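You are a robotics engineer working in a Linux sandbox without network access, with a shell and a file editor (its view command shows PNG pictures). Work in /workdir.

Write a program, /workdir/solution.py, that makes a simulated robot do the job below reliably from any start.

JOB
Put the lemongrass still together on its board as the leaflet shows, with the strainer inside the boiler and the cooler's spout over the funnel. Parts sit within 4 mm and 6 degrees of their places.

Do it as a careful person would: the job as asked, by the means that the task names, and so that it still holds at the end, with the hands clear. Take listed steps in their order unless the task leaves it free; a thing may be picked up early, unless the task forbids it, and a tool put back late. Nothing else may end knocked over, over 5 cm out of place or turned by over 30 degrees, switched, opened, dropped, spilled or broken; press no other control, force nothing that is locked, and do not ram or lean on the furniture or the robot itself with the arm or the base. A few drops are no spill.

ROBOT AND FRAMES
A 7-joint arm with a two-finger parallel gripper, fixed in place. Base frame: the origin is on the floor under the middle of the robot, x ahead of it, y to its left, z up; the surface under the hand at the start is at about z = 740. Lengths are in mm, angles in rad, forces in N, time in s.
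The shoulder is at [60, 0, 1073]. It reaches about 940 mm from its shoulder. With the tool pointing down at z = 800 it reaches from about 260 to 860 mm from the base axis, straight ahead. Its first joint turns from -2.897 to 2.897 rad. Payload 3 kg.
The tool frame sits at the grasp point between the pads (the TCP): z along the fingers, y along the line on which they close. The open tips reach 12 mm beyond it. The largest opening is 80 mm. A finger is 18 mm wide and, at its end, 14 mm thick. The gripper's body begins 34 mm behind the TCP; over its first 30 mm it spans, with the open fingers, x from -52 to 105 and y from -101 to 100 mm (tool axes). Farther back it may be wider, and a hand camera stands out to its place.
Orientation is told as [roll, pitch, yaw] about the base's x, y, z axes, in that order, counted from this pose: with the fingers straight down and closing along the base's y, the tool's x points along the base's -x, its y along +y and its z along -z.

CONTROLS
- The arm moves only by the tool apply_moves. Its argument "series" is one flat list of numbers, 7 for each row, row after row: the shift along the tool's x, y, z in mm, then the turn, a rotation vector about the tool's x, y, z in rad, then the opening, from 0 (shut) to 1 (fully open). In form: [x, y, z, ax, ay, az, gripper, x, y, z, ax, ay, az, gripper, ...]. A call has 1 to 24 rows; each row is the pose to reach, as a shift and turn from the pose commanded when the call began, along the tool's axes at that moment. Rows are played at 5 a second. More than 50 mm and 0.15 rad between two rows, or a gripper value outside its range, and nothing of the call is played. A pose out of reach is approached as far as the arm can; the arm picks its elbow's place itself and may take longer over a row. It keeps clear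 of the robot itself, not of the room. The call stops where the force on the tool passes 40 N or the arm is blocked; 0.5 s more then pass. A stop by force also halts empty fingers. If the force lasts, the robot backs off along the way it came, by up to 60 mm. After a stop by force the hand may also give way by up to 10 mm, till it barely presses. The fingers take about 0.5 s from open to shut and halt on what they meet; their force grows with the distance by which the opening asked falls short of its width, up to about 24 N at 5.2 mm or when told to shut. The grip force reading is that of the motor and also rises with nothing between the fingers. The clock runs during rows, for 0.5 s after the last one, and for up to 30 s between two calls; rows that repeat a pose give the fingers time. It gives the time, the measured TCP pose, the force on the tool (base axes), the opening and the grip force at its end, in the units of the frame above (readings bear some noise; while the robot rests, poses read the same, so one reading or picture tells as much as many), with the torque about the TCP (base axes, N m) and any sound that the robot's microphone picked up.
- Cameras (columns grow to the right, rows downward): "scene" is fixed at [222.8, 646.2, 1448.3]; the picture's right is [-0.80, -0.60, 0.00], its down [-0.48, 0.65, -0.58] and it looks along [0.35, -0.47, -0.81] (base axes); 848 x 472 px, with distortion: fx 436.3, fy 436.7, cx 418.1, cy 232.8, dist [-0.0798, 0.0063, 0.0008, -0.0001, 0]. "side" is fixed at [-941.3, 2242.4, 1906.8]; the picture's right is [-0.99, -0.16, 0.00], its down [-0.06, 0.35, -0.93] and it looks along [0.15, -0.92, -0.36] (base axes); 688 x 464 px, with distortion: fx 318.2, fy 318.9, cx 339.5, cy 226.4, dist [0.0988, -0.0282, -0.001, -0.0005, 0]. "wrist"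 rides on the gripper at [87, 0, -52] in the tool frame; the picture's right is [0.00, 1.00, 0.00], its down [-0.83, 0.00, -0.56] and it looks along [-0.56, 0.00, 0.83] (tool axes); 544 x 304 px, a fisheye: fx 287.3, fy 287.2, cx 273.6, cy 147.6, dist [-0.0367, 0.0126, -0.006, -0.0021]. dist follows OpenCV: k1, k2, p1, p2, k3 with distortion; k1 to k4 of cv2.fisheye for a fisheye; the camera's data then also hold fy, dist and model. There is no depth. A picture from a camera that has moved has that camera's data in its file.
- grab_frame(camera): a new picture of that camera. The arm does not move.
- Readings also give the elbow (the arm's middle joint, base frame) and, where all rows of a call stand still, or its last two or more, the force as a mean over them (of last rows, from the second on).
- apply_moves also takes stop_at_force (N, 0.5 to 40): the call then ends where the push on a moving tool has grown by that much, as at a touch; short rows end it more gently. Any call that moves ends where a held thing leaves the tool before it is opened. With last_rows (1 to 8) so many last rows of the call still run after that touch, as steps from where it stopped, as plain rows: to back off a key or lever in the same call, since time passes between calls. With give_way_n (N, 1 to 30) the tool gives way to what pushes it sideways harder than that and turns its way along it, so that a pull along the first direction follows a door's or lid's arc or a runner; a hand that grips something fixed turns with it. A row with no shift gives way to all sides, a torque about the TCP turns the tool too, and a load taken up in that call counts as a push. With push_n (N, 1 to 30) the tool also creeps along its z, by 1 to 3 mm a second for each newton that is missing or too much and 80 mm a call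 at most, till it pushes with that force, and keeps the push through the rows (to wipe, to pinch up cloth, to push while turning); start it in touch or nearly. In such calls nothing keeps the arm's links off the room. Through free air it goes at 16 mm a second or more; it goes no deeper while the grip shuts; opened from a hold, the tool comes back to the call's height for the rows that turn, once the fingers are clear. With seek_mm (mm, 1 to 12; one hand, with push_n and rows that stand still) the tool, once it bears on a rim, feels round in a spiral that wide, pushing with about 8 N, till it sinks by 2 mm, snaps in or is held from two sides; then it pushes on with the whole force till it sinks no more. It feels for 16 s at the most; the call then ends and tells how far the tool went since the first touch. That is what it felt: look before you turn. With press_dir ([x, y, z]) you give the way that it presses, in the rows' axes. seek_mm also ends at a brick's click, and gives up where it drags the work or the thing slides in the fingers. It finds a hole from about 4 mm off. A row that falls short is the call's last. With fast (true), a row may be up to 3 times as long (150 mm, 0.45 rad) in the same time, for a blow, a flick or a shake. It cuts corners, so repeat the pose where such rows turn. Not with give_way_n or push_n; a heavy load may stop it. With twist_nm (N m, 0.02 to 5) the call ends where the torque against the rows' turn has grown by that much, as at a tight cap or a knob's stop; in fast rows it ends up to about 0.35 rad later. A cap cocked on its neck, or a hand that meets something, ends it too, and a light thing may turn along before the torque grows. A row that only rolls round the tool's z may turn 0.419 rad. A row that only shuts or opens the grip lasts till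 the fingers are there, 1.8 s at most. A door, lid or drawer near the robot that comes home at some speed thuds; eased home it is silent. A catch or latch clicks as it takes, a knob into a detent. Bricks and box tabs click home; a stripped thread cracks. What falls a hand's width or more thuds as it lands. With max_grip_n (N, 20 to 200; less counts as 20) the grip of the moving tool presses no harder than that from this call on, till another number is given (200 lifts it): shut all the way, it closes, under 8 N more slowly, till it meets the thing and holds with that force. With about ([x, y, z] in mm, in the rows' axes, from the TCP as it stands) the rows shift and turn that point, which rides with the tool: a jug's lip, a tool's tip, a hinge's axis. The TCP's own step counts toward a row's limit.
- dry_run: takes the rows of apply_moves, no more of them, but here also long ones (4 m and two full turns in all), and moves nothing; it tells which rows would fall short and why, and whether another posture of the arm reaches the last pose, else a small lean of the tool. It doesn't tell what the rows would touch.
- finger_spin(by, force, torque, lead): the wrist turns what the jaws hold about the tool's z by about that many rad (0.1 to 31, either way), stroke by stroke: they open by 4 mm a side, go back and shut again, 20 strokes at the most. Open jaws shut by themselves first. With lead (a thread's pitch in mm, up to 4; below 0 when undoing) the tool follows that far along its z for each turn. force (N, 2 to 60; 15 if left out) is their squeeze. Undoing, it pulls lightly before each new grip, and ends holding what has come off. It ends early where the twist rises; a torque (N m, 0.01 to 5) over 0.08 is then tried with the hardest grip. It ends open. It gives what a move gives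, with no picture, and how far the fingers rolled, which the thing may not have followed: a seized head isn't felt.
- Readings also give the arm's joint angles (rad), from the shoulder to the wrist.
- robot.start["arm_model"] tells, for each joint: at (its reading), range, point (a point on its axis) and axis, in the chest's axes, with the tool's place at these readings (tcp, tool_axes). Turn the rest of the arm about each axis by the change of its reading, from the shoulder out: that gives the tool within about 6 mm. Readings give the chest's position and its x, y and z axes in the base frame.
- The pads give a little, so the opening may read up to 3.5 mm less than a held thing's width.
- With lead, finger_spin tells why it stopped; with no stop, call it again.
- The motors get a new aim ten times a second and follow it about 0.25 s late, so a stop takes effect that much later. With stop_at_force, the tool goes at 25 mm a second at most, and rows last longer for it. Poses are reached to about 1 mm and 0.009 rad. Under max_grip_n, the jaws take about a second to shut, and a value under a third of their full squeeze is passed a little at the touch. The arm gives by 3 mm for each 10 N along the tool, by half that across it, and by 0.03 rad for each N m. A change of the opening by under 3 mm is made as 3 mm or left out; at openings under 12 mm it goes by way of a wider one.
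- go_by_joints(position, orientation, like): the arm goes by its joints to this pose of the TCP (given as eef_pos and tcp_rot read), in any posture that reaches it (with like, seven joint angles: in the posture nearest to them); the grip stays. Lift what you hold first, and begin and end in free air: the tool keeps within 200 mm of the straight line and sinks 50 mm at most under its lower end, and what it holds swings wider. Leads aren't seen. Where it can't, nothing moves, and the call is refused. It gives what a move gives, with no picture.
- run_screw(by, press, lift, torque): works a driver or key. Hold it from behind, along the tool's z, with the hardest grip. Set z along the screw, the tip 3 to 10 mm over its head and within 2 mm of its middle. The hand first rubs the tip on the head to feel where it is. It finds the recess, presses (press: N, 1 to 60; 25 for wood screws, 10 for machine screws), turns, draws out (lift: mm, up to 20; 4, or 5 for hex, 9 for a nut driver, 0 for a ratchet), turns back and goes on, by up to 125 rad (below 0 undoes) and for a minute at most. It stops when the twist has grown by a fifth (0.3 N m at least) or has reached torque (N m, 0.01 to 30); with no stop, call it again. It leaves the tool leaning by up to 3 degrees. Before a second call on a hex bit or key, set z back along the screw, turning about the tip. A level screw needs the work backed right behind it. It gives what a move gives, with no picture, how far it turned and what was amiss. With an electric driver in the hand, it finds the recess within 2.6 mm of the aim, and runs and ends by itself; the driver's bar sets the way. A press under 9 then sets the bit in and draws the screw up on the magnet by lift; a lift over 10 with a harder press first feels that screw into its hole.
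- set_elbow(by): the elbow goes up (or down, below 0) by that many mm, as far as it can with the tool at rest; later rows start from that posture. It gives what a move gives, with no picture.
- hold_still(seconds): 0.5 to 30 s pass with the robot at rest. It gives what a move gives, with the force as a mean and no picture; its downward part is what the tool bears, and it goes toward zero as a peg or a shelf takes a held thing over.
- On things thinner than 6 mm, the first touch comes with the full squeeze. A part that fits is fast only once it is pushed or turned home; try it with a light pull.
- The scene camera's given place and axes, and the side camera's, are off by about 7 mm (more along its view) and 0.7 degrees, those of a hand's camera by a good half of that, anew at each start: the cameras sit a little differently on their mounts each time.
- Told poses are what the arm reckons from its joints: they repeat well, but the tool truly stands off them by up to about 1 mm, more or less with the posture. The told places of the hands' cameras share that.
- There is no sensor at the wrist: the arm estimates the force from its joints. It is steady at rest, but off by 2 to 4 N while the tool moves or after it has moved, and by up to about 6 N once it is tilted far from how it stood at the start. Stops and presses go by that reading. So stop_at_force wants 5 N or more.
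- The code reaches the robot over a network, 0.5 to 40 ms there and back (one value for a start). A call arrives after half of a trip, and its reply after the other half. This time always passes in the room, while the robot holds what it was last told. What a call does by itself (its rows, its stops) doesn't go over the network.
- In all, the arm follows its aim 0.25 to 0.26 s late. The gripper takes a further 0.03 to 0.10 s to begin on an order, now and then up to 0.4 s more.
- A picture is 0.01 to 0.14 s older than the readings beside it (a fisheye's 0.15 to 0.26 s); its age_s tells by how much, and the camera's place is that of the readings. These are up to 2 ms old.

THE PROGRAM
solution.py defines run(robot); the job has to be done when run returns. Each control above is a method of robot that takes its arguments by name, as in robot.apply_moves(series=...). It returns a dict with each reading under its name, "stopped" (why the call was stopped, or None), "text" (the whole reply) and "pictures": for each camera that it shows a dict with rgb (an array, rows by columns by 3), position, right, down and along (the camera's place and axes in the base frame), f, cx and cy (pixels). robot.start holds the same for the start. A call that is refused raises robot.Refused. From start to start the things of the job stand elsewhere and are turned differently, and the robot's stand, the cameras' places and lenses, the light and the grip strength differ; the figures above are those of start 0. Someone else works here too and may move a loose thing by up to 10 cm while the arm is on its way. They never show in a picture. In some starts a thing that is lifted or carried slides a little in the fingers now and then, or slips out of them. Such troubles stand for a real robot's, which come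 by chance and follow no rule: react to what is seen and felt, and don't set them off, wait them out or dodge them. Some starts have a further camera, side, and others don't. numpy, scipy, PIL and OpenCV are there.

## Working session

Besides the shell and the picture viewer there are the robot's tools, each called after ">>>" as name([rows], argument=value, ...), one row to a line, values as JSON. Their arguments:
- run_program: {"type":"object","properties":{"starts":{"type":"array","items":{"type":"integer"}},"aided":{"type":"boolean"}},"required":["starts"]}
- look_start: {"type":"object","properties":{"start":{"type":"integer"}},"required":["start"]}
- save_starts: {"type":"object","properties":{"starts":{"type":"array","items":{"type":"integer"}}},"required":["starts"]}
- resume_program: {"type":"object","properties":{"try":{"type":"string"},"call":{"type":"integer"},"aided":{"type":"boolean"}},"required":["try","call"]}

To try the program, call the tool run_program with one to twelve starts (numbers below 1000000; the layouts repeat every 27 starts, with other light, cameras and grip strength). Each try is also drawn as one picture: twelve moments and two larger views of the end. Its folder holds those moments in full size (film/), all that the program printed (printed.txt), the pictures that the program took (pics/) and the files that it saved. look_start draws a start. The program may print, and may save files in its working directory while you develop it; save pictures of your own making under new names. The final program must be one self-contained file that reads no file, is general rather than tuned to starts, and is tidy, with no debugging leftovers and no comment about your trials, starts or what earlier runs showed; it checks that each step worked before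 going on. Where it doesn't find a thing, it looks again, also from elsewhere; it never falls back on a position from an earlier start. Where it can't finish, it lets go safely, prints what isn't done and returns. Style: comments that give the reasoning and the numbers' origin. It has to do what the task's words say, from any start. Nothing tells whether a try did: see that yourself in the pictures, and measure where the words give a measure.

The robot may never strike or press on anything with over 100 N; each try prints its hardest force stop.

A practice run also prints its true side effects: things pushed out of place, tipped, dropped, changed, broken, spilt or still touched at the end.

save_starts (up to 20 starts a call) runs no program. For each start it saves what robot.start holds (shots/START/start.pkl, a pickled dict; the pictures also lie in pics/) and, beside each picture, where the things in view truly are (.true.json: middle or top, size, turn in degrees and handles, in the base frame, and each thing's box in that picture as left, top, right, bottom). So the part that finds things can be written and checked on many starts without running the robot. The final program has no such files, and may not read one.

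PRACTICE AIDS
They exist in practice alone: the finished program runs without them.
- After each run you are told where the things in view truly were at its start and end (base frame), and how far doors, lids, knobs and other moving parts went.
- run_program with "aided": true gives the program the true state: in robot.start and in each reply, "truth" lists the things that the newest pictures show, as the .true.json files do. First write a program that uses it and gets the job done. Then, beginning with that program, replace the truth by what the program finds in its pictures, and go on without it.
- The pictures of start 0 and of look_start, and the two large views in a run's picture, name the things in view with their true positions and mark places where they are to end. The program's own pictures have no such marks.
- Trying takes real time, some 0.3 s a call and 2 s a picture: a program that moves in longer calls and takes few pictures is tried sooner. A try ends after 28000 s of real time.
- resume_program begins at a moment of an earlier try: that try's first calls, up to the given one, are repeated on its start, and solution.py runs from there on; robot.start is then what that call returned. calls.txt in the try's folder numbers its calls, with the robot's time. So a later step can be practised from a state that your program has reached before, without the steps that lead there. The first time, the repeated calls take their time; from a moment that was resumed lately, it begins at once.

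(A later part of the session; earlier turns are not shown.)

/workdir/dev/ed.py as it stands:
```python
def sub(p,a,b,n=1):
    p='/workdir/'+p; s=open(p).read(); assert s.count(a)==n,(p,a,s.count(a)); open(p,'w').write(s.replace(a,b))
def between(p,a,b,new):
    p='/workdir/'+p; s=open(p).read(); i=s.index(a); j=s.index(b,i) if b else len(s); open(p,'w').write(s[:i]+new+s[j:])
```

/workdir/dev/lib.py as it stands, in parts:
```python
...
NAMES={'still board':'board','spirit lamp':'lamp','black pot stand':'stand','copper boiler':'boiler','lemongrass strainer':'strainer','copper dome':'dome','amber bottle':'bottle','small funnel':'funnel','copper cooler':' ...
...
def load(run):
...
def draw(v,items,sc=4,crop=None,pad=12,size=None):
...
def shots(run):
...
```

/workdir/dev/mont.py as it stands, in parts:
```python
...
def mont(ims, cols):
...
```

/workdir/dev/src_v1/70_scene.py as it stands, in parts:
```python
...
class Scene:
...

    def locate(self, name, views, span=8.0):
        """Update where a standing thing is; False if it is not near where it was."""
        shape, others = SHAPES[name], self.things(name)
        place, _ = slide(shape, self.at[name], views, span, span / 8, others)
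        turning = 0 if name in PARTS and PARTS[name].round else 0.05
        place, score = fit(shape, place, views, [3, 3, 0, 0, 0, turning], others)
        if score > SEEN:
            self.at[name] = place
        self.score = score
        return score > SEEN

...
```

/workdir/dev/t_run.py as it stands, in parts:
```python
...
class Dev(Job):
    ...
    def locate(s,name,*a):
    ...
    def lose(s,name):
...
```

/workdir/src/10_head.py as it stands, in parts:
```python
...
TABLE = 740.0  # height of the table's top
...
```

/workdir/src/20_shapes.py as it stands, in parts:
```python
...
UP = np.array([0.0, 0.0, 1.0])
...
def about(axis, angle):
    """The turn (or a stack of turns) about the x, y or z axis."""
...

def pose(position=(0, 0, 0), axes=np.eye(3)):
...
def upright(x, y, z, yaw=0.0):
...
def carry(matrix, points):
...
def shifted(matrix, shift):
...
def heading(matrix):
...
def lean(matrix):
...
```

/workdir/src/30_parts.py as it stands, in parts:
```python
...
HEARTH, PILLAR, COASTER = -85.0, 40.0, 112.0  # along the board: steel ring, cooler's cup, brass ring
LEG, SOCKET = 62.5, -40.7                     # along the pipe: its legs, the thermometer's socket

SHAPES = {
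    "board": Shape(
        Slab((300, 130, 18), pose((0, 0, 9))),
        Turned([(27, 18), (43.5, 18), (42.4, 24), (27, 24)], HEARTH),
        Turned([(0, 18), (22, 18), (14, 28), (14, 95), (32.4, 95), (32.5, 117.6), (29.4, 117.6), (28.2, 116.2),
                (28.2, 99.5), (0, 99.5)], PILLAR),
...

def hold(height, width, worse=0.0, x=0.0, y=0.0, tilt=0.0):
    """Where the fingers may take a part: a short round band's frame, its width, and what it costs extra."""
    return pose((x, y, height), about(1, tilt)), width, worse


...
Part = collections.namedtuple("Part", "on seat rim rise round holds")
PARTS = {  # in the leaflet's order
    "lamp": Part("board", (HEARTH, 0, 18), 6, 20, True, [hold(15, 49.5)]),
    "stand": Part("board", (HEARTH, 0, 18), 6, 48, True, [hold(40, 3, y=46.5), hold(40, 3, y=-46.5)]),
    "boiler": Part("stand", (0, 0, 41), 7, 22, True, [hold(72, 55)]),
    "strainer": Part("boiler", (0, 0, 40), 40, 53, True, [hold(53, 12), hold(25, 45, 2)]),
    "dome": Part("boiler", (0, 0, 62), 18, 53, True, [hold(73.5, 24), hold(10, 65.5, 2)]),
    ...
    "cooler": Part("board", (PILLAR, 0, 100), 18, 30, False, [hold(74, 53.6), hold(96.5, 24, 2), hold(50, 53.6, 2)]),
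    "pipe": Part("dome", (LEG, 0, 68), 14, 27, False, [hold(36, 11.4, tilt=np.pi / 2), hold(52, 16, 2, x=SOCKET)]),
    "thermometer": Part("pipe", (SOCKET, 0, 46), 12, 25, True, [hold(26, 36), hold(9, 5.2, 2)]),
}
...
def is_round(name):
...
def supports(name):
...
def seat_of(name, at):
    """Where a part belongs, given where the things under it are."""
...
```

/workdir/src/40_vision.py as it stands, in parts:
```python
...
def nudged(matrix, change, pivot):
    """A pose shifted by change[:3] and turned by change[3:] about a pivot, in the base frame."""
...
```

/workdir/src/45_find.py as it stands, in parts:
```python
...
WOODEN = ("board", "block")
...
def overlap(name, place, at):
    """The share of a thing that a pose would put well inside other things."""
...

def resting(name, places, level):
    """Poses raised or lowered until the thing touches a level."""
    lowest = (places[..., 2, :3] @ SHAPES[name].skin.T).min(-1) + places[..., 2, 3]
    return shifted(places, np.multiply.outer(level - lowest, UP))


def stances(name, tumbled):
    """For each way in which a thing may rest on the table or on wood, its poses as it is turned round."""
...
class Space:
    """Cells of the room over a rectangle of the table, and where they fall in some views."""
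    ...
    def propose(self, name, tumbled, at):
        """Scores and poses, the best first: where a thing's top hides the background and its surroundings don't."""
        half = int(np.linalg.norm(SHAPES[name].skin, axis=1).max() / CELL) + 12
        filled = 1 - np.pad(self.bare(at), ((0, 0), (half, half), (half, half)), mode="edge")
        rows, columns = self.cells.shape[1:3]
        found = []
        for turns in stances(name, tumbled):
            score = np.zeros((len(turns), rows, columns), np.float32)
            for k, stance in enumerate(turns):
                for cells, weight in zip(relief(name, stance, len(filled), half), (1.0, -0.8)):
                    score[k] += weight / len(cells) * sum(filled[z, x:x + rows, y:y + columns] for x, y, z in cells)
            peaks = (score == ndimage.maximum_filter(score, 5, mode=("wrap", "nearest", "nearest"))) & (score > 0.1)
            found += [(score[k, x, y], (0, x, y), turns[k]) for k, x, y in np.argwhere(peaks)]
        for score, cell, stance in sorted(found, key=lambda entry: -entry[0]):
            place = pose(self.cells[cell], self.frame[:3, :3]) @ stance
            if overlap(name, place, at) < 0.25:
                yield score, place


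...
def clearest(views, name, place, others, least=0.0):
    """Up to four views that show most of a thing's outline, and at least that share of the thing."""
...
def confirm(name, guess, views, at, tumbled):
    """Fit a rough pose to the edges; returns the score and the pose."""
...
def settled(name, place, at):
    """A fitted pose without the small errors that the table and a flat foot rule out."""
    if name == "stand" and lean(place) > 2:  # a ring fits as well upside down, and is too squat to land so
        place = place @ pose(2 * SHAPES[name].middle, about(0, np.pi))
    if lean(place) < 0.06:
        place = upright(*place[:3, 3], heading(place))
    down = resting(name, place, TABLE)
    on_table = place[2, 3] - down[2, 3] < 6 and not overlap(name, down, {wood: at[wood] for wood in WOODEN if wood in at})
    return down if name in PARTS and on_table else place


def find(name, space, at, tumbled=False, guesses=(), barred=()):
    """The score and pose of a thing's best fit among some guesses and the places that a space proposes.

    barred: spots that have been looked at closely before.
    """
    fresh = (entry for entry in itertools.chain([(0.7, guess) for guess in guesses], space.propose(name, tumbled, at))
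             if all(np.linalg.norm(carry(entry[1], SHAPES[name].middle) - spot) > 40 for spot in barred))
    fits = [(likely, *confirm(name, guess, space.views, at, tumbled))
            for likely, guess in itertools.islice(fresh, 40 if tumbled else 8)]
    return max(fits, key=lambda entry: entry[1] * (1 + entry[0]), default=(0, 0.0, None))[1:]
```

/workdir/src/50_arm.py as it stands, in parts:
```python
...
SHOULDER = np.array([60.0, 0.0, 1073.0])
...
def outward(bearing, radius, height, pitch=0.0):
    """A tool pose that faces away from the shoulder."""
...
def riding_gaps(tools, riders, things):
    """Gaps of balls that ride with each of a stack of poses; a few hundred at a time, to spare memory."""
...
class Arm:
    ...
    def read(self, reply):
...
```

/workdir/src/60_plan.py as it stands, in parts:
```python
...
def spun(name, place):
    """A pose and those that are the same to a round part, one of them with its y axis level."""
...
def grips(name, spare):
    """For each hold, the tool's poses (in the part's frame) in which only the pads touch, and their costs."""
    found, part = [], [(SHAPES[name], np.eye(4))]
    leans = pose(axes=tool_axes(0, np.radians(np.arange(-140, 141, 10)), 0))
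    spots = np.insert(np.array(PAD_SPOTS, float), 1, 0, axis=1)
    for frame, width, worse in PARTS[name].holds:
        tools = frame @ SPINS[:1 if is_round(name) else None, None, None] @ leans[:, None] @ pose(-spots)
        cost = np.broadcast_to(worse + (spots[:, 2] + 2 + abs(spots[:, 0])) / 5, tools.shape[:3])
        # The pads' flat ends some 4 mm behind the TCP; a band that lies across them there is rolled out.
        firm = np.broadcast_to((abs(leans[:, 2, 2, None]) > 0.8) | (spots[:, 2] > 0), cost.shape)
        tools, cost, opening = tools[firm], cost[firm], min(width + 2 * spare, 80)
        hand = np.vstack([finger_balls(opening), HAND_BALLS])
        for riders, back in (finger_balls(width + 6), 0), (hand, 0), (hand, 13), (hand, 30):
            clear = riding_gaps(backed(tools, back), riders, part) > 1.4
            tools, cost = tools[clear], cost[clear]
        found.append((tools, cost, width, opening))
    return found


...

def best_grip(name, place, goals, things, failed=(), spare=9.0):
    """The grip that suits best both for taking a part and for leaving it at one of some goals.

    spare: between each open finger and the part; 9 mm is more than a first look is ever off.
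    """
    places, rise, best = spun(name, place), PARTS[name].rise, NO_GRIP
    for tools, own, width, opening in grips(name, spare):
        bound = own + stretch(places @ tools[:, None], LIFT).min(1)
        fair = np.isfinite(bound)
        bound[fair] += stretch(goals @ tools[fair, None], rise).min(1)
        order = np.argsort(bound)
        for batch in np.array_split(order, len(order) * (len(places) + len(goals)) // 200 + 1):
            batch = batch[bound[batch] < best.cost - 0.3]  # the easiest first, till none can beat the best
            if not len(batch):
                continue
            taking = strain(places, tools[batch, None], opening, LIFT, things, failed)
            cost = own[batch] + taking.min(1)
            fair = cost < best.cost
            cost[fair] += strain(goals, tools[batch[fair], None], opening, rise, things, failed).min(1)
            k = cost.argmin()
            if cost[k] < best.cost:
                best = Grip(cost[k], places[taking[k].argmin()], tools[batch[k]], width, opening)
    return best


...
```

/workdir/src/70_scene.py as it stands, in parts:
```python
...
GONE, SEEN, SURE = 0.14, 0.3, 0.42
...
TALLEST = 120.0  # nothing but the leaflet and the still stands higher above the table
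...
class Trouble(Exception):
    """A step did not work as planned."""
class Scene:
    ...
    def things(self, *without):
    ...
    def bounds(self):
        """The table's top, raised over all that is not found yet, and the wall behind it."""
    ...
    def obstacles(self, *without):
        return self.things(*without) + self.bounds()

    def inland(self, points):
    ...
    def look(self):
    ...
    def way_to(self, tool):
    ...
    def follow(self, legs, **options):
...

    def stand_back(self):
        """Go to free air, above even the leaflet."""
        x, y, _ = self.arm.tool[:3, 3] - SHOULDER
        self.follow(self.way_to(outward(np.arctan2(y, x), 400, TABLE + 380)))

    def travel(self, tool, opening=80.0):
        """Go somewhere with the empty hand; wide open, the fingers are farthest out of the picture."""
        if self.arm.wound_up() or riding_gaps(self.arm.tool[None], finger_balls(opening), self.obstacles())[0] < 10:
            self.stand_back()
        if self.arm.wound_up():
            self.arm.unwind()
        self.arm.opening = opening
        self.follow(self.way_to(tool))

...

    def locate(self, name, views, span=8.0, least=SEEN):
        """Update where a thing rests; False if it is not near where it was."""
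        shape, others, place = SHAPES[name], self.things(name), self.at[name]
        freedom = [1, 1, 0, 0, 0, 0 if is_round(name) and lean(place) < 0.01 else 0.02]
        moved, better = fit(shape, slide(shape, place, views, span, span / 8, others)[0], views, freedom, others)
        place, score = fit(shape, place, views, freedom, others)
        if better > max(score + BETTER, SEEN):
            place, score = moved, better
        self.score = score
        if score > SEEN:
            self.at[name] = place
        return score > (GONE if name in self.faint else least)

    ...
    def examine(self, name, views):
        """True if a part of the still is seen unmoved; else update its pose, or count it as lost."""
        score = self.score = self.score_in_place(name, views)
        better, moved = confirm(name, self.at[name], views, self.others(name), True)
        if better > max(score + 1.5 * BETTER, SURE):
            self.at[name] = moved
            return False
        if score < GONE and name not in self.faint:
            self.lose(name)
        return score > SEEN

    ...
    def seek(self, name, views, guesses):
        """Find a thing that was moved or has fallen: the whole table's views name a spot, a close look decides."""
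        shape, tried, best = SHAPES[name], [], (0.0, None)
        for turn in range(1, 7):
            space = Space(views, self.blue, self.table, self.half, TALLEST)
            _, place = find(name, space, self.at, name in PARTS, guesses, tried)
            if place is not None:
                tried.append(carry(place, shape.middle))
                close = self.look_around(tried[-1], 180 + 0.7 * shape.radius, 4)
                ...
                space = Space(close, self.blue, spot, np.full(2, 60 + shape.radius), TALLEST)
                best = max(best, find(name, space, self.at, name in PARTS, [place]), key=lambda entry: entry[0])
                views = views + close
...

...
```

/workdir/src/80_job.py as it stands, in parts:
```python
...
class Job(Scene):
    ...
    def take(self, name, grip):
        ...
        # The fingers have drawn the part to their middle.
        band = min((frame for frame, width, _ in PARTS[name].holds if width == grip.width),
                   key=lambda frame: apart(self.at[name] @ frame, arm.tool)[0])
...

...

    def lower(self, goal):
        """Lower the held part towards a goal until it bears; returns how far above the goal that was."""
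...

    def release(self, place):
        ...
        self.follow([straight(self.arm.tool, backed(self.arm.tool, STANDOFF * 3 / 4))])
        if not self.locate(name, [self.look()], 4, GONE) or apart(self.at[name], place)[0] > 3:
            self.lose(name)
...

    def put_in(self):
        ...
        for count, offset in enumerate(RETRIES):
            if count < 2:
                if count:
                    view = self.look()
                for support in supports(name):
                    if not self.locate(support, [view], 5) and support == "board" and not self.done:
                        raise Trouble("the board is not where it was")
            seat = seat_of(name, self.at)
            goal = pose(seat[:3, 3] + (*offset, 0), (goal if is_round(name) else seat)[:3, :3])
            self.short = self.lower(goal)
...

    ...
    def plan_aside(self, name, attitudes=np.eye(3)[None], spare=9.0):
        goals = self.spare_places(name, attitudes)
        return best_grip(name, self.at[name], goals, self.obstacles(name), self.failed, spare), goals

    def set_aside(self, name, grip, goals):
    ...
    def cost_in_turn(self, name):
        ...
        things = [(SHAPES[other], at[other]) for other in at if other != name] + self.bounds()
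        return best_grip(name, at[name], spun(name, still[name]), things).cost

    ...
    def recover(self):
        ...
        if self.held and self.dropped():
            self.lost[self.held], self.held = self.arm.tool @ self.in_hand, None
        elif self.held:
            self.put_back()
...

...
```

View /workdir/viz/a.jpg

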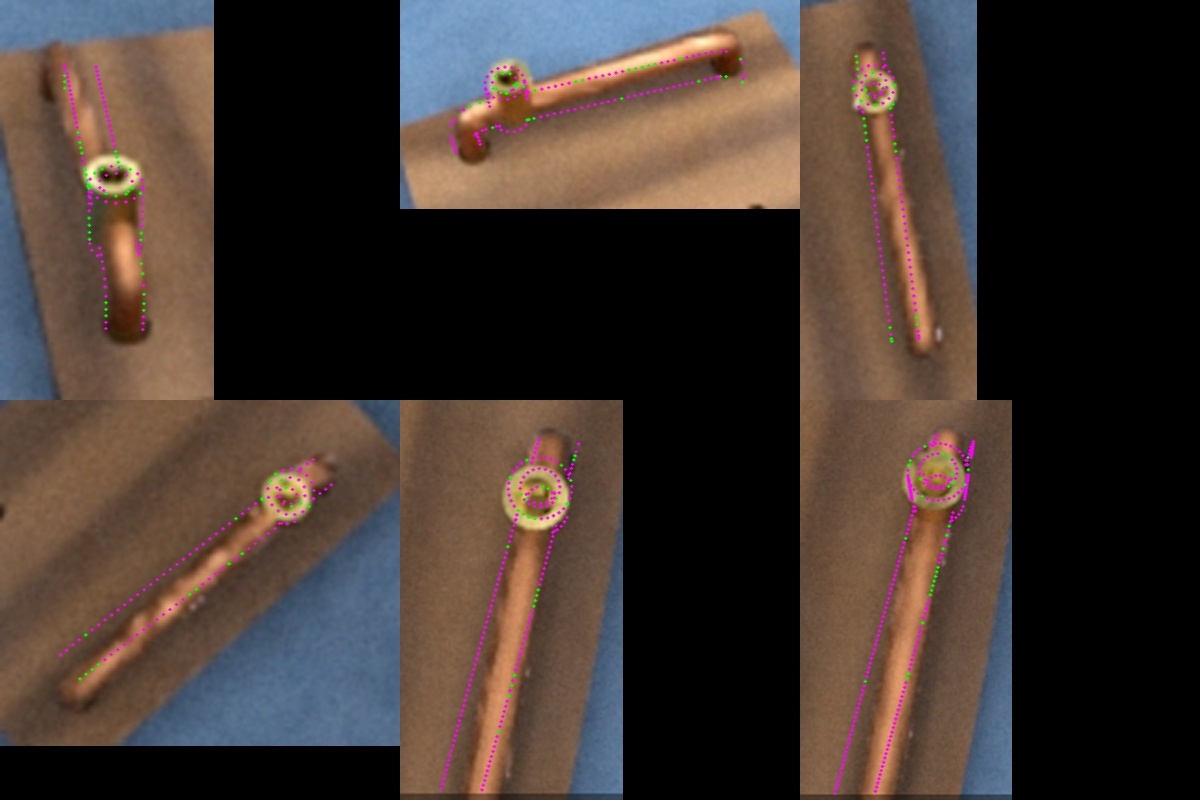

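```bash
cd /workdir; cat > dev/stats.py <<'E'
import glob,sys,collections
S=collections.defaultdict(list)
for pat in sys.argv[1:]:
  for f in glob.glob(f'/workdir/runs/{pat}*/log.txt'):
    held=None; prev=''
    for l in open(f):
        w=l.split()
        if len(w)>2 and w[1]=='call' and not l.startswith(' '): held=w[0]; ph=0
        if w and w[0]=='hand': ph+=1; S['hand%d %s'%(min(ph,2),held)].append(float(w[2]))
        if w and w[0]=='locate' and held and w[2]!=held and prev in('hand','locate') and ph>=2: S['sup %s/%s'%(held,w[2])].append(float(w[4]))
        if w and w[0]=='locate' and w[2]==held and ph==0: S['appr '+held].append(float(w[4]))
        if w and w[0] in('rel','TROUBLE'): held=None if w[0]=='TROUBLE' else held; ph=-9
        prev=w[0] if w else ''
for k in sorted(S): v=sorted(S[k]); print(k,len(v),' '.join('%.2f'%x for x in v[:7]),'.. med %.2f'%v[len(v)//2])
E
python3 dev/stats.py 022 023 018_start1 018_start23 | grep -v "^hand-"; sed -n '/^bottle call/,/seek/p' runs/023_start16/log.txt | head -5 | cut -c1-150
```

```text
appr boiler 38 0.01 0.05 0.60 0.61 0.75 0.75 0.75 .. med 0.79
appr bottle 38 0.41 0.51 0.54 0.54 0.55 0.55 0.56 .. med 0.73
appr cooler 28 0.66 0.73 0.73 0.73 0.74 0.75 0.76 .. med 0.77
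appr dome 34 0.47 0.50 0.51 0.57 0.58 0.58 0.59 .. med 0.67
appr funnel 31 0.66 0.67 0.69 0.69 0.70 0.71 0.72 .. med 0.77
appr lamp 32 0.65 0.66 0.69 0.69 0.72 0.74 0.76 .. med 0.80
appr pipe 28 0.36 0.42 0.48 0.55 0.58 0.59 0.67 .. med 0.82
appr stand 34 0.41 0.42 0.43 0.44 0.44 0.45 0.47 .. med 0.54
appr strainer 36 0.11 0.45 0.51 0.52 0.53 0.53 0.54 .. med 0.60
appr thermometer 34 0.54 0.55 0.56 0.56 0.59 0.60 0.62 .. med 0.67
hand1 boiler 16 0.62 0.64 0.64 0.65 0.65 0.67 0.68 .. med 0.71
hand1 bottle 18 0.66 0.66 0.72 0.72 0.75 0.76 0.77 .. med 0.79
hand1 cooler 14 0.74 0.80 0.80 0.82 0.83 0.85 0.86 .. med 0.86
hand1 dome 17 0.55 0.57 0.58 0.60 0.60 0.61 0.62 .. med 0.63
hand1 funnel 15 0.57 0.61 0.61 0.65 0.67 0.70 0.74 .. med 0.76
hand1 lamp 16 0.55 0.65 0.66 0.69 0.69 0.69 0.70 .. med 0.77
hand1 pipe 14 0.35 0.35 0.38 0.46 0.46 0.47 0.48 .. med 0.48
hand1 stand 17 0.90 0.91 0.92 0.92 0.92 0.93 0.96 .. med 0.97
hand1 strainer 16 0.71 0.75 0.77 0.78 0.78 0.79 0.80 .. med 0.85
hand1 thermometer 17 0.46 0.68 0.76 0.77 0.79 0.80 0.85 .. med 0.88
hand2 boiler 16 0.53 0.56 0.59 0.60 0.61 0.61 0.63 .. med 0.64
hand2 bottle 20 0.33 0.35 0.36 0.37 0.37 0.39 0.40 .. med 0.46
hand2 cooler 14 0.32 0.38 0.41 0.42 0.42 0.45 0.57 .. med 0.60
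hand2 dome 16 0.36 0.48 0.48 0.49 0.50 0.51 0.52 .. med 0.54
hand2 funnel 15 0.38 0.38 0.39 0.40 0.49 0.56 0.58 .. med 0.60
hand2 lamp 19 0.51 0.56 0.58 0.59 0.59 0.61 0.63 .. med 0.64
hand2 pipe 15 0.30 0.30 0.30 0.30 0.30 0.30 0.30 .. med 0.30
hand2 stand 16 0.53 0.72 0.73 0.80 0.85 0.89 0.91 .. med 0.92
hand2 strainer 16 0.54 0.69 0.70 0.75 0.76 0.79 0.81 .. med 0.83
hand2 thermometer 22 0.55 0.70 0.74 0.76 0.79 0.81 0.83 .. med 0.87
sup boiler/stand 16 0.17 0.25 0.36 0.44 0.47 0.49 0.49 .. med 0.51
sup bottle/board 16 0.19 0.22 0.26 0.27 0.31 0.32 0.32 .. med 0.37
sup cooler/board 14 0.44 0.59 0.59 0.60 0.63 0.63 0.67 .. med 0.69
sup dome/boiler 16 0.16 0.44 0.48 0.51 0.59 0.59 0.61 .. med 0.64
sup funnel/bottle 14 0.37 0.52 0.57 0.58 0.59 0.60 0.65 .. med 0.66
sup lamp/board 16 0.46 0.51 0.54 0.54 0.56 0.58 0.60 .. med 0.63
sup pipe/cooler 15 0.00 0.42 0.62 0.63 0.66 0.67 0.70 .. med 0.72
sup pipe/dome 14 0.41 0.48 0.52 0.57 0.58 0.59 0.62 .. med 0.62
sup stand/board 16 0.34 0.44 0.44 0.45 0.47 0.48 0.48 .. med 0.52
sup strainer/boiler 16 0.55 0.61 0.63 0.64 0.64 0.65 0.66 .. med 0.66
sup thermometer/pipe 14 0.19 0.39 0.43 0.62 0.67 0.67 0.68 .. med 0.72
bottle call 158 t 327.0 cost 3.6 lean 20 pitch 20 width 19
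   locate 161 bottle True 0.90 moved (-0.3 0.7 -0.0) err (-0.9 1.3 -0.0) tilt 0/0
   locate 163 bottle True 0.91 moved (-0.1 0.3 -0.0) err (-1.1 1.6 -0.0) tilt 0/0
   lose 166 bottle err (-1.1 1.6 -0.0) tilt 0/0
TROUBLE 168 the bottle could not be taken: things are not where they were (762.1 -45.3 870.8)
```

```bash
cd /workdir/dev; cat > t_x.py <<'E'
from lib import *
S=pickle.load(open('/workdir/runs/023_start16/shots.pkl','rb'))
for s in S:
    if 160<=s['n']<=216:
        t=[ (t['centre'],t['tilt']) for t in s['truth'] if 'bottle' in t['name']]
        if t: print(s['n'],s['tool'][:3,3].round(1),s['width'],t)
E
python3 t_x.py | head -8; awk '$1>=162 && $1<=169' ../runs/023_start16/joints.txt | cut -c1-100; sed -n 161,169p ../runs/023_start16/calls.txt; grep -A8 "seek 208" ../runs/023_start16/log.txt | cut -c1-140
```

```text
161 [763.2 -44.8 870.3] 36.6 [([755.0, -18.0, 769.0], 0)]
163 [759.8 -38.1 853. ] 36.6 [([755.0, -18.0, 769.0], 0)]
173 [ 697.   -63.6 1089.6] 79.8 [([696.0, 45.0, 769.0], 0)]
175 [ 672.   189.3 1090.5] 79.8 [([696.0, 45.0, 769.0], 0)]
177 [ 548.6  411.4 1090.6] 79.8 [([696.0, 45.0, 769.0], 0)]
179 [ 351.7  569.1 1090.5] 79.8 [([696.0, 45.0, 769.0], 0)]
182 [ 106.2  637.6 1090.7] 79.8 [([696.0, 45.0, 769.0], 0)]
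187 [ 534.5  348.4 1023. ] 79.8 [([696.0, 45.0, 769.0], 0)]
162 bottle 0 759.8 -38.1 853.0 -0.002 -0.351 1.836 -0.265 0.815 0.182 1.422 0.22 1.058 -2.087 340.0 
164 bottle 0 755.9 -24.2 814.7 -0.002 -0.351 1.836 -0.25 0.864 0.188 1.445 0.22 0.983 -2.087 348.1 -
165 bottle 0 754.8 -17.7 796.6 0.005 -0.351 1.833 -0.239 0.897 0.188 1.438 0.216 0.963 -2.082 353.0 
166 bottle 0 754.4 -18.1 797.0 0.007 -0.342 1.832 -0.237 0.892 0.185 1.445 0.211 0.958 -2.079 351.9 
167 bottle 0 754.4 -18.1 797.0 0.007 -0.342 1.832 -0.237 0.892 0.185 1.445 0.211 0.958 -2.079 351.9 
168 bottle 0 762.1 -45.3 870.8 -0.005 -0.351 1.836 -0.283 0.798 0.192 1.407 0.209 1.091 -2.082 336.0
169 bottle 0 761.7 -45.7 898.0 -0.003 -0.351 1.836 -0.262 0.756 0.164 1.401 0.232 1.138 -2.084 330.1
161 335.7 s grab_frame
162 337.0 s apply_moves
163 337.0 s grab_frame
164 338.5 s apply_moves
165 340.1 s apply_moves
166 342.6 s apply_moves
167 344.0 s apply_moves
168 346.6 s apply_moves
169 347.7 s apply_moves
   seek 208 bottle 0.64 err (-0.7 0.5 0.0) tilt 0/0
bottle call 208 t 443.0 cost 3.9 lean 20 pitch 20 width 19
   locate 210 bottle True 0.63 moved (-0.8 0.4 -0.0) err (-1.5 0.9 -0.0) tilt 0/0
   locate 212 bottle True 0.68 moved (0.2 -0.2 -0.0) err (-1.2 0.7 -0.0) tilt 0/0
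   hand 218  0.81 slid (-0.5 0.1 0.1) (-0.2 -0.4 0.0) err (-1.4 0.5 0.4) tilt 0/0 w 18.4
   hand 222  0.63 slid (0.2 -0.3 -0.1) (0.2 0.3 -0.0) err (-1.6 1.0 -0.0) tilt 0/0 w 18.4
   locate 222 board True 0.32 moved (-0.5 -0.5 -0.0) err (-1.0 -0.0 -0.2) yaw 0.7 tilt 0/0
      call 225 t 475.3 stopped in row 9: force F [-0.5, 0.1, 2.2] w 18.4
   lower 0.0
```

```bash
cd /workdir/dev; cat > t_mv.py <<'E'
from lib import *
for f in sorted(glob.glob('/workdir/runs/0[12][2-8]*/shots.pkl')):
    S=pickle.load(open(f,'rb'))
    if not isinstance(S[0],dict): continue
    last={}; touched=set()
    for s in S:
        if s['held']: touched.add(s['held'])
        for t in s['truth'] or []:
            n=NAMES.get(t['name']); 
            if n is None: continue
            c=np.array(t['centre'])
            if n in last and n not in touched and np.linalg.norm(c-last[n][0])>15:
                print(f.split('/')[3],n,'moved %.0f'%np.linalg.norm(c-last[n][0]),'between',last[n][1],last[n][2],'d=%.0f'%last[n][3],'and',s['n'],s['tag'],'held',s['held'],'d=%.0f'%np.linalg.norm(s['tool'][:3,3]-last[n][0]))
            last[n]=(c,s['n'],s['tag'],np.linalg.norm(s['tool'][:3,3]-c))
E
python3 t_mv.py | head -40
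```

```text
012_start7 block moved 1263 between 51 lamp d=356 and 54 stand held None d=852
012_start7 block moved 1263 between 61 stand d=427 and 65 stand held stand d=914
013_start21 bottle moved 56 between 154 bottle d=106 and 156 bottle held None d=86
013_start21 bottle moved 23 between 156 bottle d=93 and 166 seek bottle held None d=237
014_start5 board moved 63 between 40 survey d=184 and 43 pipe held None d=295
014_start5 board moved 23 between 51 pipe d=252 and 57 pipe held pipe d=378
014_start6 bottle moved 43 between 159 bottle d=29 and 167 inspect held None d=335
015_start10 strainer moved 56 between 125 strainer d=106 and 127 strainer held None d=87
015_start2 boiler moved 76 between 61 pipe d=284 and 63 lamp held None d=304
018_start19 block moved 1264 between 121 boiler d=427 and 128 strainer held None d=833
018_start19 block moved 1264 between 134 strainer d=444 and 138 strainer held strainer d=913
018_start24 stand moved 58 between 63 stand d=107 and 65 stand held None d=88
022_start11 boiler moved 100 between 37 survey d=403 and 42 lamp held None d=147
022_start7 strainer moved 56 between 107 strainer d=107 and 109 strainer held None d=86
022_start7 strainer moved 33 between 109 strainer d=102 and 116 strainer held None d=811
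023_start15 boiler moved 66 between 59 lamp d=189 and 62 stand held None d=146
023_start16 bottle moved 86 between 163 bottle d=87 and 173 bottle held None d=329
```

```bash
cd /workdir; grep -n "thermometer" runs/022_start7/log.txt | cut -c1-150 | head -12; cd dev; cat > t_x.py <<'E'
from lib import *
S=pickle.load(open('/workdir/runs/022_start7/shots.pkl','rb')); last=None
for s in S:
    t=[ (t['centre'],t['tilt']) for t in s['truth'] if 'thermometer' in t['name']]
    a=s['at'].get('thermometer'); a=None if a is None else a[:3,3].round(0).tolist()
    if t and (t,a)!=last: print(s['n'],s['tag'],s['tool'][:3,3].round(0),t,a); last=(t,a)
E
python3 t_x.py | head -12
```

```text
78:   lose 223 thermometer err (-58.7 -50.7 0.3) tilt 0/0
87:   seek 263 thermometer 0.59 err (-1.3 -0.3 0.0) tilt 0/0
123:thermometer call 354 t 756.5 cost 0.8 lean 0 pitch 0 width 36
124:   locate 356 thermometer True 0.66 moved (1.3 0.0 0.0) err (0.0 -0.2 0.0) tilt 0/0
125:   locate 358 thermometer True 0.69 moved (0.4 -0.3 0.0) err (0.4 -0.5 0.0) tilt 0/0
131:   locate 374 thermometer True 0.76 moved (0.1 -0.3 0.0) err (0.5 -0.5 -0.3) tilt 0/0
134:   examine 385 thermometer False 0.35 misfit 1.7 2.3 err (-0.1 0.5 0.4) tilt 2/0
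3 survey [  92.  368. 1130.] [([643.0, 279.0, 756.0], 0)] None
45 lamp [343. 721. 843.] [([643.0, 279.0, 756.0], 0)] [584.0, 228.0, 740.0]
230 funnel [ 699.  -40. 1091.] [([643.0, 279.0, 756.0], 0)] None
266 funnel [582. 228. 851.] [([643.0, 279.0, 756.0], 0)] [642.0, 279.0, 740.0]
358 thermometer [643. 279. 824.] [([643.0, 279.0, 756.0], 0)] [643.0, 279.0, 740.0]
362 thermometer [643. 279. 764.] [([643.0, 279.0, 757.0], 0)] None
364 thermometer [643. 279. 789.] [([643.0, 279.0, 781.0], 0)] None
367 thermometer [ 569.  468. 1023.] [([569.0, 468.0, 1016.0], 0)] None
374 thermometer [ 568.  467. 1079.] [([568.0, 467.0, 991.0], 0)] [568.0, 467.0, 975.0]
376 inspect [ 540.  396. 1078.] [([568.0, 467.0, 991.0], 0)] [569.0, 466.0, 975.0]
```

```bash
cd /workdir/dev; cat > t_x.py <<'E'
from lib import *
V=shots('022_start7'); W=[v for v in V if v.tag=='survey']; s=V[len(W)].s
at={n:p for n,p in s['at'].items() if n not in('thermometer','pipe')}
sp=Space(W,s['blue'],s['table'],s['half'],TALLEST)
for likely,g in itertools.islice(sp.propose('thermometer',False,at),8):
    sc,p=confirm('thermometer',g,W,at,False); print('%.2f %.2f'%(likely,sc),g[:3,3].round(0),p[:3,3].round(1),overlap('thermometer',p,at))
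T=upright(643,279,740); others=[(SHAPES[n],p) for n,p in at.items()]
ims=[draw(v,[(SHAPES['thermometer'],T,others)],size=300,pad=40) for v in clearest(W,'thermometer',T,others)]
cv2.imwrite('/workdir/viz/a.jpg',mont(ims,4))
E
python3 t_x.py
```

```text
0.71 0.50 [643. 277. 740.] [643.7 278.2 740.1] 0.0
0.48 0.27 [696. 726. 740.] [693.9 730.  735.7] 0.0
0.48 0.24 [777. 355. 740.] [770.6 349.5 742.3] 0.0
0.42 0.25 [731. 790. 740.] [737.4 776.9 738.7] 0.0
0.42 0.23 [688. 372. 740.] [683.1 362.4 741. ] 0.0
0.39 0.23 [664. 708. 740.] [676.8 715.9 736.2] 0.0
0.38 0.13 [572. 447. 740.] [584.2 458.8 738.8] 0.09
0.37 0.14 [558. 496. 740.] [572.4 483.7 737.4] 0.03
```

View /workdir/viz/a.jpg

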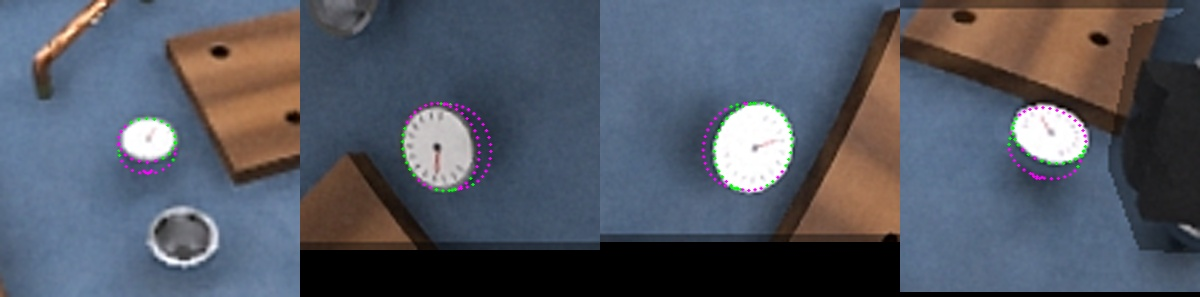

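```bash
cd /workdir/dev; cat > t_x.py <<'E'
from lib import *
V=shots('022_start7'); W=[v for v in V if v.tag=='survey']; s=V[len(W)].s
print(len(W),[list(v.s['at']) for v in W[-4:]][::3])
W=W[:15]
at={n:p for n,p in s['at'].items() if n not in('thermometer','pipe','funnel')}
sp=Space(W,s['blue'],s['table'],s['half'],TALLEST)
for name in 'funnel','thermometer':
  for likely,g in itertools.islice(sp.propose(name,False,at),3):
    sc,p=confirm(name,g,W,at,False); print(name,'%.2f %.2f'%(likely,sc),g[:3,3].round(0),p[:3,3].round(1),overlap(name,p,at))
E
python3 t_x.py
```

```text
15 [['board', 'leaflet'], ['board', 'leaflet']]
funnel 0.74 0.76 [586. 227. 740.] [582.5 227.9 740.2] 0.0
funnel 0.58 0.29 [646. 273. 740.] [642.7 279.3 739.3] 0.0
funnel 0.54 0.00 [498. 386. 740.] [504.9 383.9 737.4] 0.385
thermometer 0.84 0.54 [586. 227. 740.] [582.7 225.5 743.2] 0.0
thermometer 0.71 0.50 [643. 277. 740.] [643.7 278.2 740.1] 0.0
thermometer 0.48 0.27 [696. 726. 740.] [693.9 730.  735.7] 0.0
```

```bash
cd /workdir/dev; cat > t_x.py <<'E'
from lib import *
V=shots('023_start15'); 
for W in [v for v in V if v.n in(301,316)],[v for v in V if v.tag=='inspect'][-5:]:
  s=W[-1].s; print(W[-1].raw['pipe']['centre'],W[-1].raw['pipe']['yaw'],W[-1].raw['pipe']['tilt'])
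  at={n:p for n,p in s['at'].items() if n not in('thermometer','pipe')}
  seat=seat_of('pipe',at); print(np.degrees(heading(seat)))
  G=[seat]+[seat@pose((x,0,0))@pose(axes=about(1,-np.sign(x)*-0.11)@about(2,a))@pose((-x,0,0)) for x in(-LEG,LEG) for a in(-0.15,0,0.15)]
  for g in G:
    sc,p=confirm('pipe',g,W,at,True); print('%.2f'%sc,carry(g,SHAPES['pipe'].middle).round(0),carry(p,SHAPES['pipe'].middle).round(0),np.degrees([heading(p),lean(p)]).round(0))
others=[(SHAPES[n],p) for n,p in at.items()]
ims=[draw(v,[(SHAPES['pipe'],seat,others)],size=400,pad=30) for v in W]
cv2.imwrite('/workdir/viz/a.jpg',mont(ims[:3],3))
E
python3 t_x.py
```

```text
[505.0, 490.0, 965.0] -35.0 7
-41.34743639968906
0.25 [502. 484. 958.] [502. 490. 960.] [-41.   1.]
0.35 [492. 480. 965.] [499. 483. 965.] [-50.   6.]
0.40 [499. 486. 965.] [504. 488. 965.] [-40.   7.]
0.41 [505. 494. 965.] [506. 492. 963.] [-33.   5.]
0.18 [511. 488. 965.] [510. 483. 964.] [-49.   8.]
0.26 [504. 482. 965.] [502. 491. 965.] [-40.   6.]
0.18 [499. 474. 965.] [503. 479. 965.] [-32.   6.]
[512.0, 495.0, 958.0] -31.0 10
-41.34743639968906
0.31 [502. 484. 958.] [511. 494. 958.] [-40.   2.]
0.20 [492. 480. 965.] [505. 492. 964.] [-49.   6.]
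0.30 [499. 486. 965.] [512. 492. 963.] [-41.   7.]
0.30 [505. 494. 965.] [515. 495. 963.] [-33.   7.]
0.20 [511. 488. 965.] [521. 499. 965.] [-50.   7.]
0.23 [504. 482. 965.] [515. 494. 965.] [-41.   7.]
0.21 [499. 474. 965.] [511. 486. 964.] [-33.   6.]
```

View /workdir/viz/a.jpg

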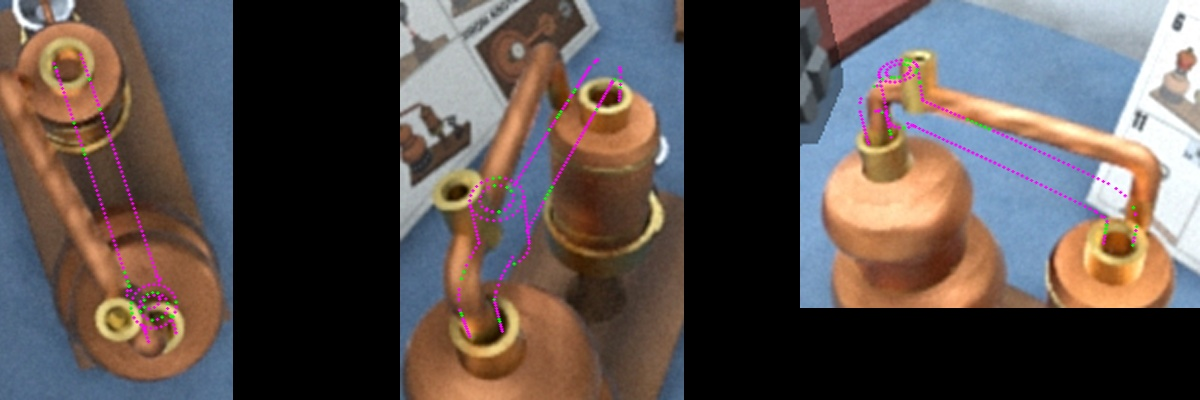

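```bash
cd /workdir; cat > dev/slips.py <<'E'
import glob,re
for f in sorted(glob.glob('/workdir/runs/0*/log.txt')):
    L=open(f).read().split('\n'); held=None; org=None
    for i,l in enumerate(L):
        w=l.split()
        if len(w)>2 and w[1]=='call' and not l.startswith(' '): held=w[0]; t0=None; n0=None
        if w and w[0]=='hand' and n0 is None: n0=int(w[1])
        if 'left the tool' in l and w[0]=='call':
            tr=[x for x in L[i:i+3] if x.startswith('TROUBLE')]
            print(f.split('/')[3],held,'call',int(w[1])-(n0 or int(w[1])+1),re.search(r'row \d+',l).group(0),tr[0][-22:] if tr else '')
E
python3 dev/slips.py | tail -32
```

```text
Traceback (most recent call last):
  File "/workdir/dev/slips.py", line 7, in <module>
    if w and w[0]=='hand' and n0 is None: n0=int(w[1])
                                             ~~~^^^^^^
ValueError: invalid literal for int() with base 10: 'True'
```

```bash
cd /workdir; sed -i "s/if w and w\[0\]=='hand' and n0 is None/if w and w[0]=='hand' and w[1].isdigit() and n0 is None/" dev/slips.py; python3 dev/slips.py | tail -32; grep -h "   hand" runs/01[3-8]*/log.txt runs/02*/log.txt | awk '{s=$0; gsub(/[()]/,"",s); split(s,a," "); if (a[7]+0>2.5) print}' | cut -c1-120 | head -20
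```

```text
011_start3 strainer call -1 row 7 
012_start11 boiler call -1 row 6 
012_start11 dome call -1 row 6 
012_start17 boiler call -1 row 6 
012_start17 boiler call -1 row 12 
012_start9 strainer call -1 row 6 
012_start9 cooler call -1 row 5 
014_start1 thermometer call 1 row 8 e) (731.8 228.4 908.5)
014_start6 bottle call -1 row 4 ne) (567.2 66.6 818.4)
014_start6 bottle call 2 row 8 e) (449.0 145.5 808.5)
015_start1 lamp call 1 row 5 e  (417.6 252.6 782.7)
015_start1 lamp call 1 row 5 e  (414.6 247.0 783.6)
015_start1 cooler call 1 row 10 the (737.3 60.5 849.7)
018_start1 boiler call -1 row 4 e  (450.8 415.8 840.8)
018_start1 bottle call 1 row 6 he  (651.3 95.9 826.2)
022_start12 stand call 1 row 4 e  (243.2 494.5 800.2)
022_start12 bottle call 1 row 6 e  (527.9 133.9 817.4)
022_start13 strainer call -1 row 4 e  (227.0 458.7 822.5)
023_start17 boiler call -1 row 4 e  (248.7 506.5 842.2)
023_start17 dome call 1 row 8 e  (272.8 517.6 836.6)
   hand 117  0.51 slid (0.4 0.2 3.1) (-0.2 0.1 -0.0) err (0.4 -0.7 0.9) tilt 0/0 w 54.7
   hand 995  0.45 slid (0.0 -0.0 3.4) (-0.1 -0.1 0.4) err (2.0 0.6 0.2) tilt 0/1 w 11.3
   hand 118  0.54 slid (0.3 0.1 6.2) (-0.2 0.3 0.3) err (-1.0 0.4 0.4) tilt 0/0 w 11.2
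```

```bash
cd /workdir/dev; cat > t_x.py <<'E'
from lib import *
import time
V=shots('023_start15'); 
for W in [v for v in V if v.n in(301,316)],[v for v in V if v.tag=='inspect'][-5:]:
  s=W[-1].s; print(W[-1].raw['pipe']['centre'],W[-1].raw['pipe']['yaw'],W[-1].raw['pipe']['tilt'])
  at={n:p for n,p in s['at'].items() if n not in('thermometer','pipe')}
  seat=seat_of('pipe',at); t=time.time(); R=[]
  for r in itertools.product((-0.15,0,0.15),repeat=3):
    g=nudged(seat,np.append((0,0,3),r),carry(seat,SHAPES['pipe'].middle))
    sc,p=confirm('pipe',g,W,at,True); R.append((sc,p))
  R.sort(key=lambda e:-e[0])
  for sc,p in R[:3]:
    s2,p2=confirm('pipe',p,W,at,True)
    print('%.2f'%sc,carry(p,SHAPES['pipe'].middle).round(0),np.degrees([heading(p),lean(p)]).round(0),'again %.2f'%s2,carry(p2,SHAPES['pipe'].middle).round(0),np.degrees([heading(p2),lean(p2)]).round(0))
  print(time.time()-t)
E
python3 t_x.py; grep -h "   lower" ../runs/01[4-8]*/log.txt ../runs/02*/log.txt | awk '$2>1.5||$2<-1.5{printf "%s ",$2}'
```

```text
[505.0, 490.0, 965.0] -35.0 7
0.44 [505. 493. 962.] [-33.   3.] again 0.44 [505. 493. 962.] [-34.   4.]
0.40 [506. 492. 959.] [-33.   8.] again 0.43 [504. 493. 957.] [-33.   4.]
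0.38 [508. 490. 963.] [-32.   9.] again 0.38 [507. 490. 963.] [-32.   9.]
2.8851492404937744
[512.0, 495.0, 958.0] -31.0 10
0.44 [513. 495. 960.] [-32.   9.] again 0.45 [512. 495. 959.] [-32.   9.]
0.44 [511. 495. 960.] [-32.  11.] again 0.54 [511. 495. 958.] [-32.  10.]
0.42 [512. 496. 959.] [-32.   1.] again 0.47 [512. 497. 958.] [-32.   2.]
4.8761146068573
5.3 7.2 7.2 7.7 7.7 7.6 7.3 7.3 7.7 4.0 7.0 7.0 7.0 7.0 7.1 7.1 15.2 15.5 15.4 15.5 15.4 3.3 5.7 6.2 7.3 19.3 20.3 18.9 log(' -4.0 12.3 12.9 13.0 12.2 13.2 12.4 12.1 13.2 13.2 11.7 13.0 12.9 11.6 13.0 2.0 3.6 3.4 4.7 4.4 4.2 -2.2 3.6 9.5 4.1 15.2 15.2 15.2 15.3 15.4 
```

```bash
cd /workdir/dev; cat > e1.py <<'E'
from ed import *
# --- finding
sub('src/45_find.py','''            if overlap(name, place, at) < 0.25:
                yield score, place
''','''            if overlap(name, place, at) < 0.25 and not near(name, place, middles, 25):  # nor in another's hollow
                yield score, place
''')
sub('src/45_find.py','''        found = []
        for turns in stances(name, tumbled):''','''        found, middles = [], [carry(at[other], SHAPES[other].middle) for other in at if other in PARTS]
        for turns in stances(name, tumbled):''')
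sub('src/45_find.py','''def resting(name, places, level):''','''def near(name, place, spots, distance):
    return any(np.linalg.norm(carry(place, SHAPES[name].middle) - spot) < distance for spot in spots)


def resting(name, places, level):''')
between('src/45_find.py','''    down = resting(name, place, TABLE)
''',None,'''    down = resting(name, place, TABLE)
    if name not in PARTS or place[2, 3] - down[2, 3] > 10:
        return place
    if "block" in at and overlap(name, down, {"block": at["block"]}) and lean(place) == 0:
        return shifted(down, UP * HOLE_FLOOR)
    on_wood = overlap(name, down, {wood: at[wood] for wood in WOODEN if wood in at})
    return place if on_wood or place[2, 3] - down[2, 3] > 6 else down


def askew(name, place):
    """A pose and others that are tipped from it by twice as much as a fit can make up for."""
    steps = (0, -0.15, 0.15)
    turns = itertools.product(steps, steps, [0] if is_round(name) else steps) if name in PARTS else [(0, 0, 0)]
    return [nudged(place, np.array([0, 0, 0, *spin]), carry(place, SHAPES[name].middle)) for spin in turns]


def find(name, space, at, tumbled=False, guesses=(), barred=()):
    """The score and pose of a thing's best fit among some guesses and the places that a space proposes.

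    barred: spots that have been looked at closely before.
    """
    def merit(entry):
        return entry[1] * (1 + entry[0])

    fresh = (entry for entry in itertools.chain([(0.7, guess) for guess in guesses], space.propose(name, tumbled, at))
             if not near(name, entry[1], barred, 40))
    fits = [(likely, *confirm(name, guess, space.views, at, tumbled))
            for likely, guess in itertools.islice(fresh, len(guesses) + (40 if tumbled else 8))]
    if tumbled:  # with all six ways free, one fit seldom goes the whole way
        fits += [(likely, *confirm(name, place, space.views, at, True)) for likely, _, place in sorted(fits, key=merit)[-3:]]
    return max(fits, key=merit, default=(0, 0.0, None))[1:]
''')
sub('src/30_parts.py','''LEG, SOCKET = 62.5, -40.7                     # along the pipe: its legs, the thermometer's socket
''','''LEG, SOCKET = 62.5, -40.7                     # along the pipe: its legs, the thermometer's socket
HOLE_FLOOR = 4.0                              # the drilled block's holes end this far above the table
''')
# --- the pipe's socket does not line it up
sub('src/30_parts.py','''def hold(height, width, worse=0.0, x=0.0, y=0.0, tilt=0.0):
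    """Where the fingers may take a part: a short round band's frame, its width, and what it costs extra."""
    return pose((x, y, height), about(1, tilt)), width, worse
''','''# Where the fingers may take a part: a short round band's frame, its width, what it costs extra,
# and whether the part is then held exactly enough to be put in.
Hold = collections.namedtuple("Hold", "frame width worse exact")


def hold(height, width, worse=0.0, x=0.0, y=0.0, tilt=0.0, exact=True):
    return Hold(pose((x, y, height), about(1, tilt)), width, worse, exact)
''')
sub('src/30_parts.py','''    "pipe": Part("dome", (LEG, 0, 68), 14, 27, False, [hold(36, 11.4, tilt=np.pi / 2), hold(52, 16, 2, x=SOCKET)]),
''','''    # The pads line the pipe's tube up; held by its socket, each degree would put the far leg 1.8 mm off.
    "pipe": Part("dome", (LEG, 0, 68), 14, 27, False,
                 [hold(36, 11.4, tilt=np.pi / 2), hold(52, 16, 2, x=SOCKET, exact=False)]),
''')
sub('src/60_plan.py','''    for frame, width, worse in PARTS[name].holds:''','''    for frame, width, worse, exact in PARTS[name].holds:''')
sub('src/60_plan.py','''found.append((tools, cost, width, opening))''','''found.append((tools, cost, width, opening, exact))''')
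sub('src/60_plan.py','''def best_grip(name, place, goals, things, failed=(), spare=9.0):''','''def best_grip(name, place, goals, things, failed=(), spare=9.0, for_seat=False):''')
sub('src/60_plan.py','''    for tools, own, width, opening in grips(name, spare):
''','''    for tools, own, width, opening, exact in grips(name, spare):
        if for_seat and not exact:
            continue
''')
sub('src/80_job.py','''min((frame for frame, width, _ in PARTS[name].holds if width == grip.width),''','''min((band.frame for band in PARTS[name].holds if band.width == grip.width),''')
sub('src/80_job.py','''spun(name, still[name]), things).cost''','''spun(name, still[name]), things, for_seat=True).cost''')
sub('src/80_job.py','''goals, self.obstacles(name), self.failed, spare)
            cost, places''','''goals, self.obstacles(name), self.failed, spare, for_seat=True)
            cost, places''')
# --- checks
sub('src/80_job.py','''[self.look()], 4, GONE) or''','''[self.look()], 4) or''')
sub('src/70_scene.py','''    def locate(self, name, views, span=8.0, least=SEEN):''','''    def locate(self, name, views, span=8.0):''')
sub('src/70_scene.py','''(GONE if name in self.faint else least)''','''(GONE if name in self.faint else SEEN)''')
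sub('src/70_scene.py','''        if score < GONE and name not in self.faint:
            self.lose(name)''','''        if score < (GONE if name in self.faint else SEEN):
            self.lose(name)''')
between('src/80_job.py','''            if count < 2:
''','''            seat = seat_of(name, self.at)
''','''            if count < 2:
                if count:
                    view = self.look()
                # The held part may hide most of a seat, so one that can't be made out gets a try all the same.
                if not all([self.locate(support, [view], 5) for support in supports(name)]) and (count or not self.done):
                    raise Trouble(f"the {name}'s seat is not where it was")
''')
sub('src/70_scene.py','''name in PARTS, [place]), key''','''name in PARTS, askew(name, place)), key''')
# --- lost things stay in the way
sub('src/70_scene.py','''        return self.things(*without) + self.bounds()
''','''        """What to keep clear of; a lost thing may still be about where it was."""
        return self.things(*without) + [(SHAPES[name], place) for name, place in self.lost.items()] + self.bounds()
''')
sub('src/80_job.py','''            self.lost[self.held], self.held = self.arm.tool @ self.in_hand, None
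''','''            self.lost[self.held], self.held = self.fallen(), None
''')
sub('src/80_job.py','''    def lower(self, goal):''','''    def fallen(self):
        """Where the part that has left the fingers would be after a straight fall."""
        places = shifted(self.arm.tool @ self.in_hand, np.outer(np.arange(0, -400, -3), UP))
        skin = np.insert(SHAPES[self.held].skin, 3, 0, axis=1)
        return places[np.argmax(riding_gaps(places, skin, self.obstacles()) < -2)]

    def lower(self, goal):''')
between('src/70_scene.py','''    def stand_back(self):''','''    def travel(''','''    def stand_back(self):
        """Go to free air, above even the leaflet.  A wound-up arm gets there only by some of the ways."""
        x, y, _ = self.arm.tool[:3, 3] - SHOULDER
        radii = (400, 620) if self.arm.joints[1] < 0 else (620, 400)  # so that the upper arm keeps its lean
        for aside, radius in itertools.product((0, 0.5, -0.5), radii):
            try:
                return self.follow(self.way_to(outward(np.arctan2(y, x) + aside, radius, TABLE + 380)))
            except Trouble:
                if self.arm.stopped:
                    raise
        raise Trouble("the arm cannot get back to free air")

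''')
E
python3 e1.py; cd ..; dev/build.sh dev/t_run.py; sed -n '/def put_in/,/def put_down/p' src/80_job.py
```

```text
1779 solution.py
    def put_in(self):
        name, rise = self.held, PARTS[self.held].rise
        goal, view = self.bring(spun(name, seat_of(name, self.at)), rise)
        for count, offset in enumerate(RETRIES):
            if count < 2:
                if count:
                    view = self.look()
                # The held part may hide most of a seat, so one that can't be made out gets a try all the same.
                if not all([self.locate(support, [view], 5) for support in supports(name)]) and (count or not self.done):
                    raise Trouble(f"the {name}'s seat is not where it was")
            seat = seat_of(name, self.at)
            goal = pose(seat[:3, 3] + (*offset, 0), (goal if is_round(name) else seat)[:3, :3])
            self.short = self.lower(goal)
            if self.short < -SEATED - 1:
                break  # it went past its seat, so it is not held as it was thought to be
            if self.short < min(PARTS[name].rim / 2, 10):  # a deep seat leaves room for a slide that was not seen
                self.release(goal)
                return self.done.add(name)
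            self.follow([straight(self.arm.tool, shifted(self.arm.tool, UP * 8))])
        raise Trouble(f"the {name} does not go in")

    def put_down(self, goals):
```

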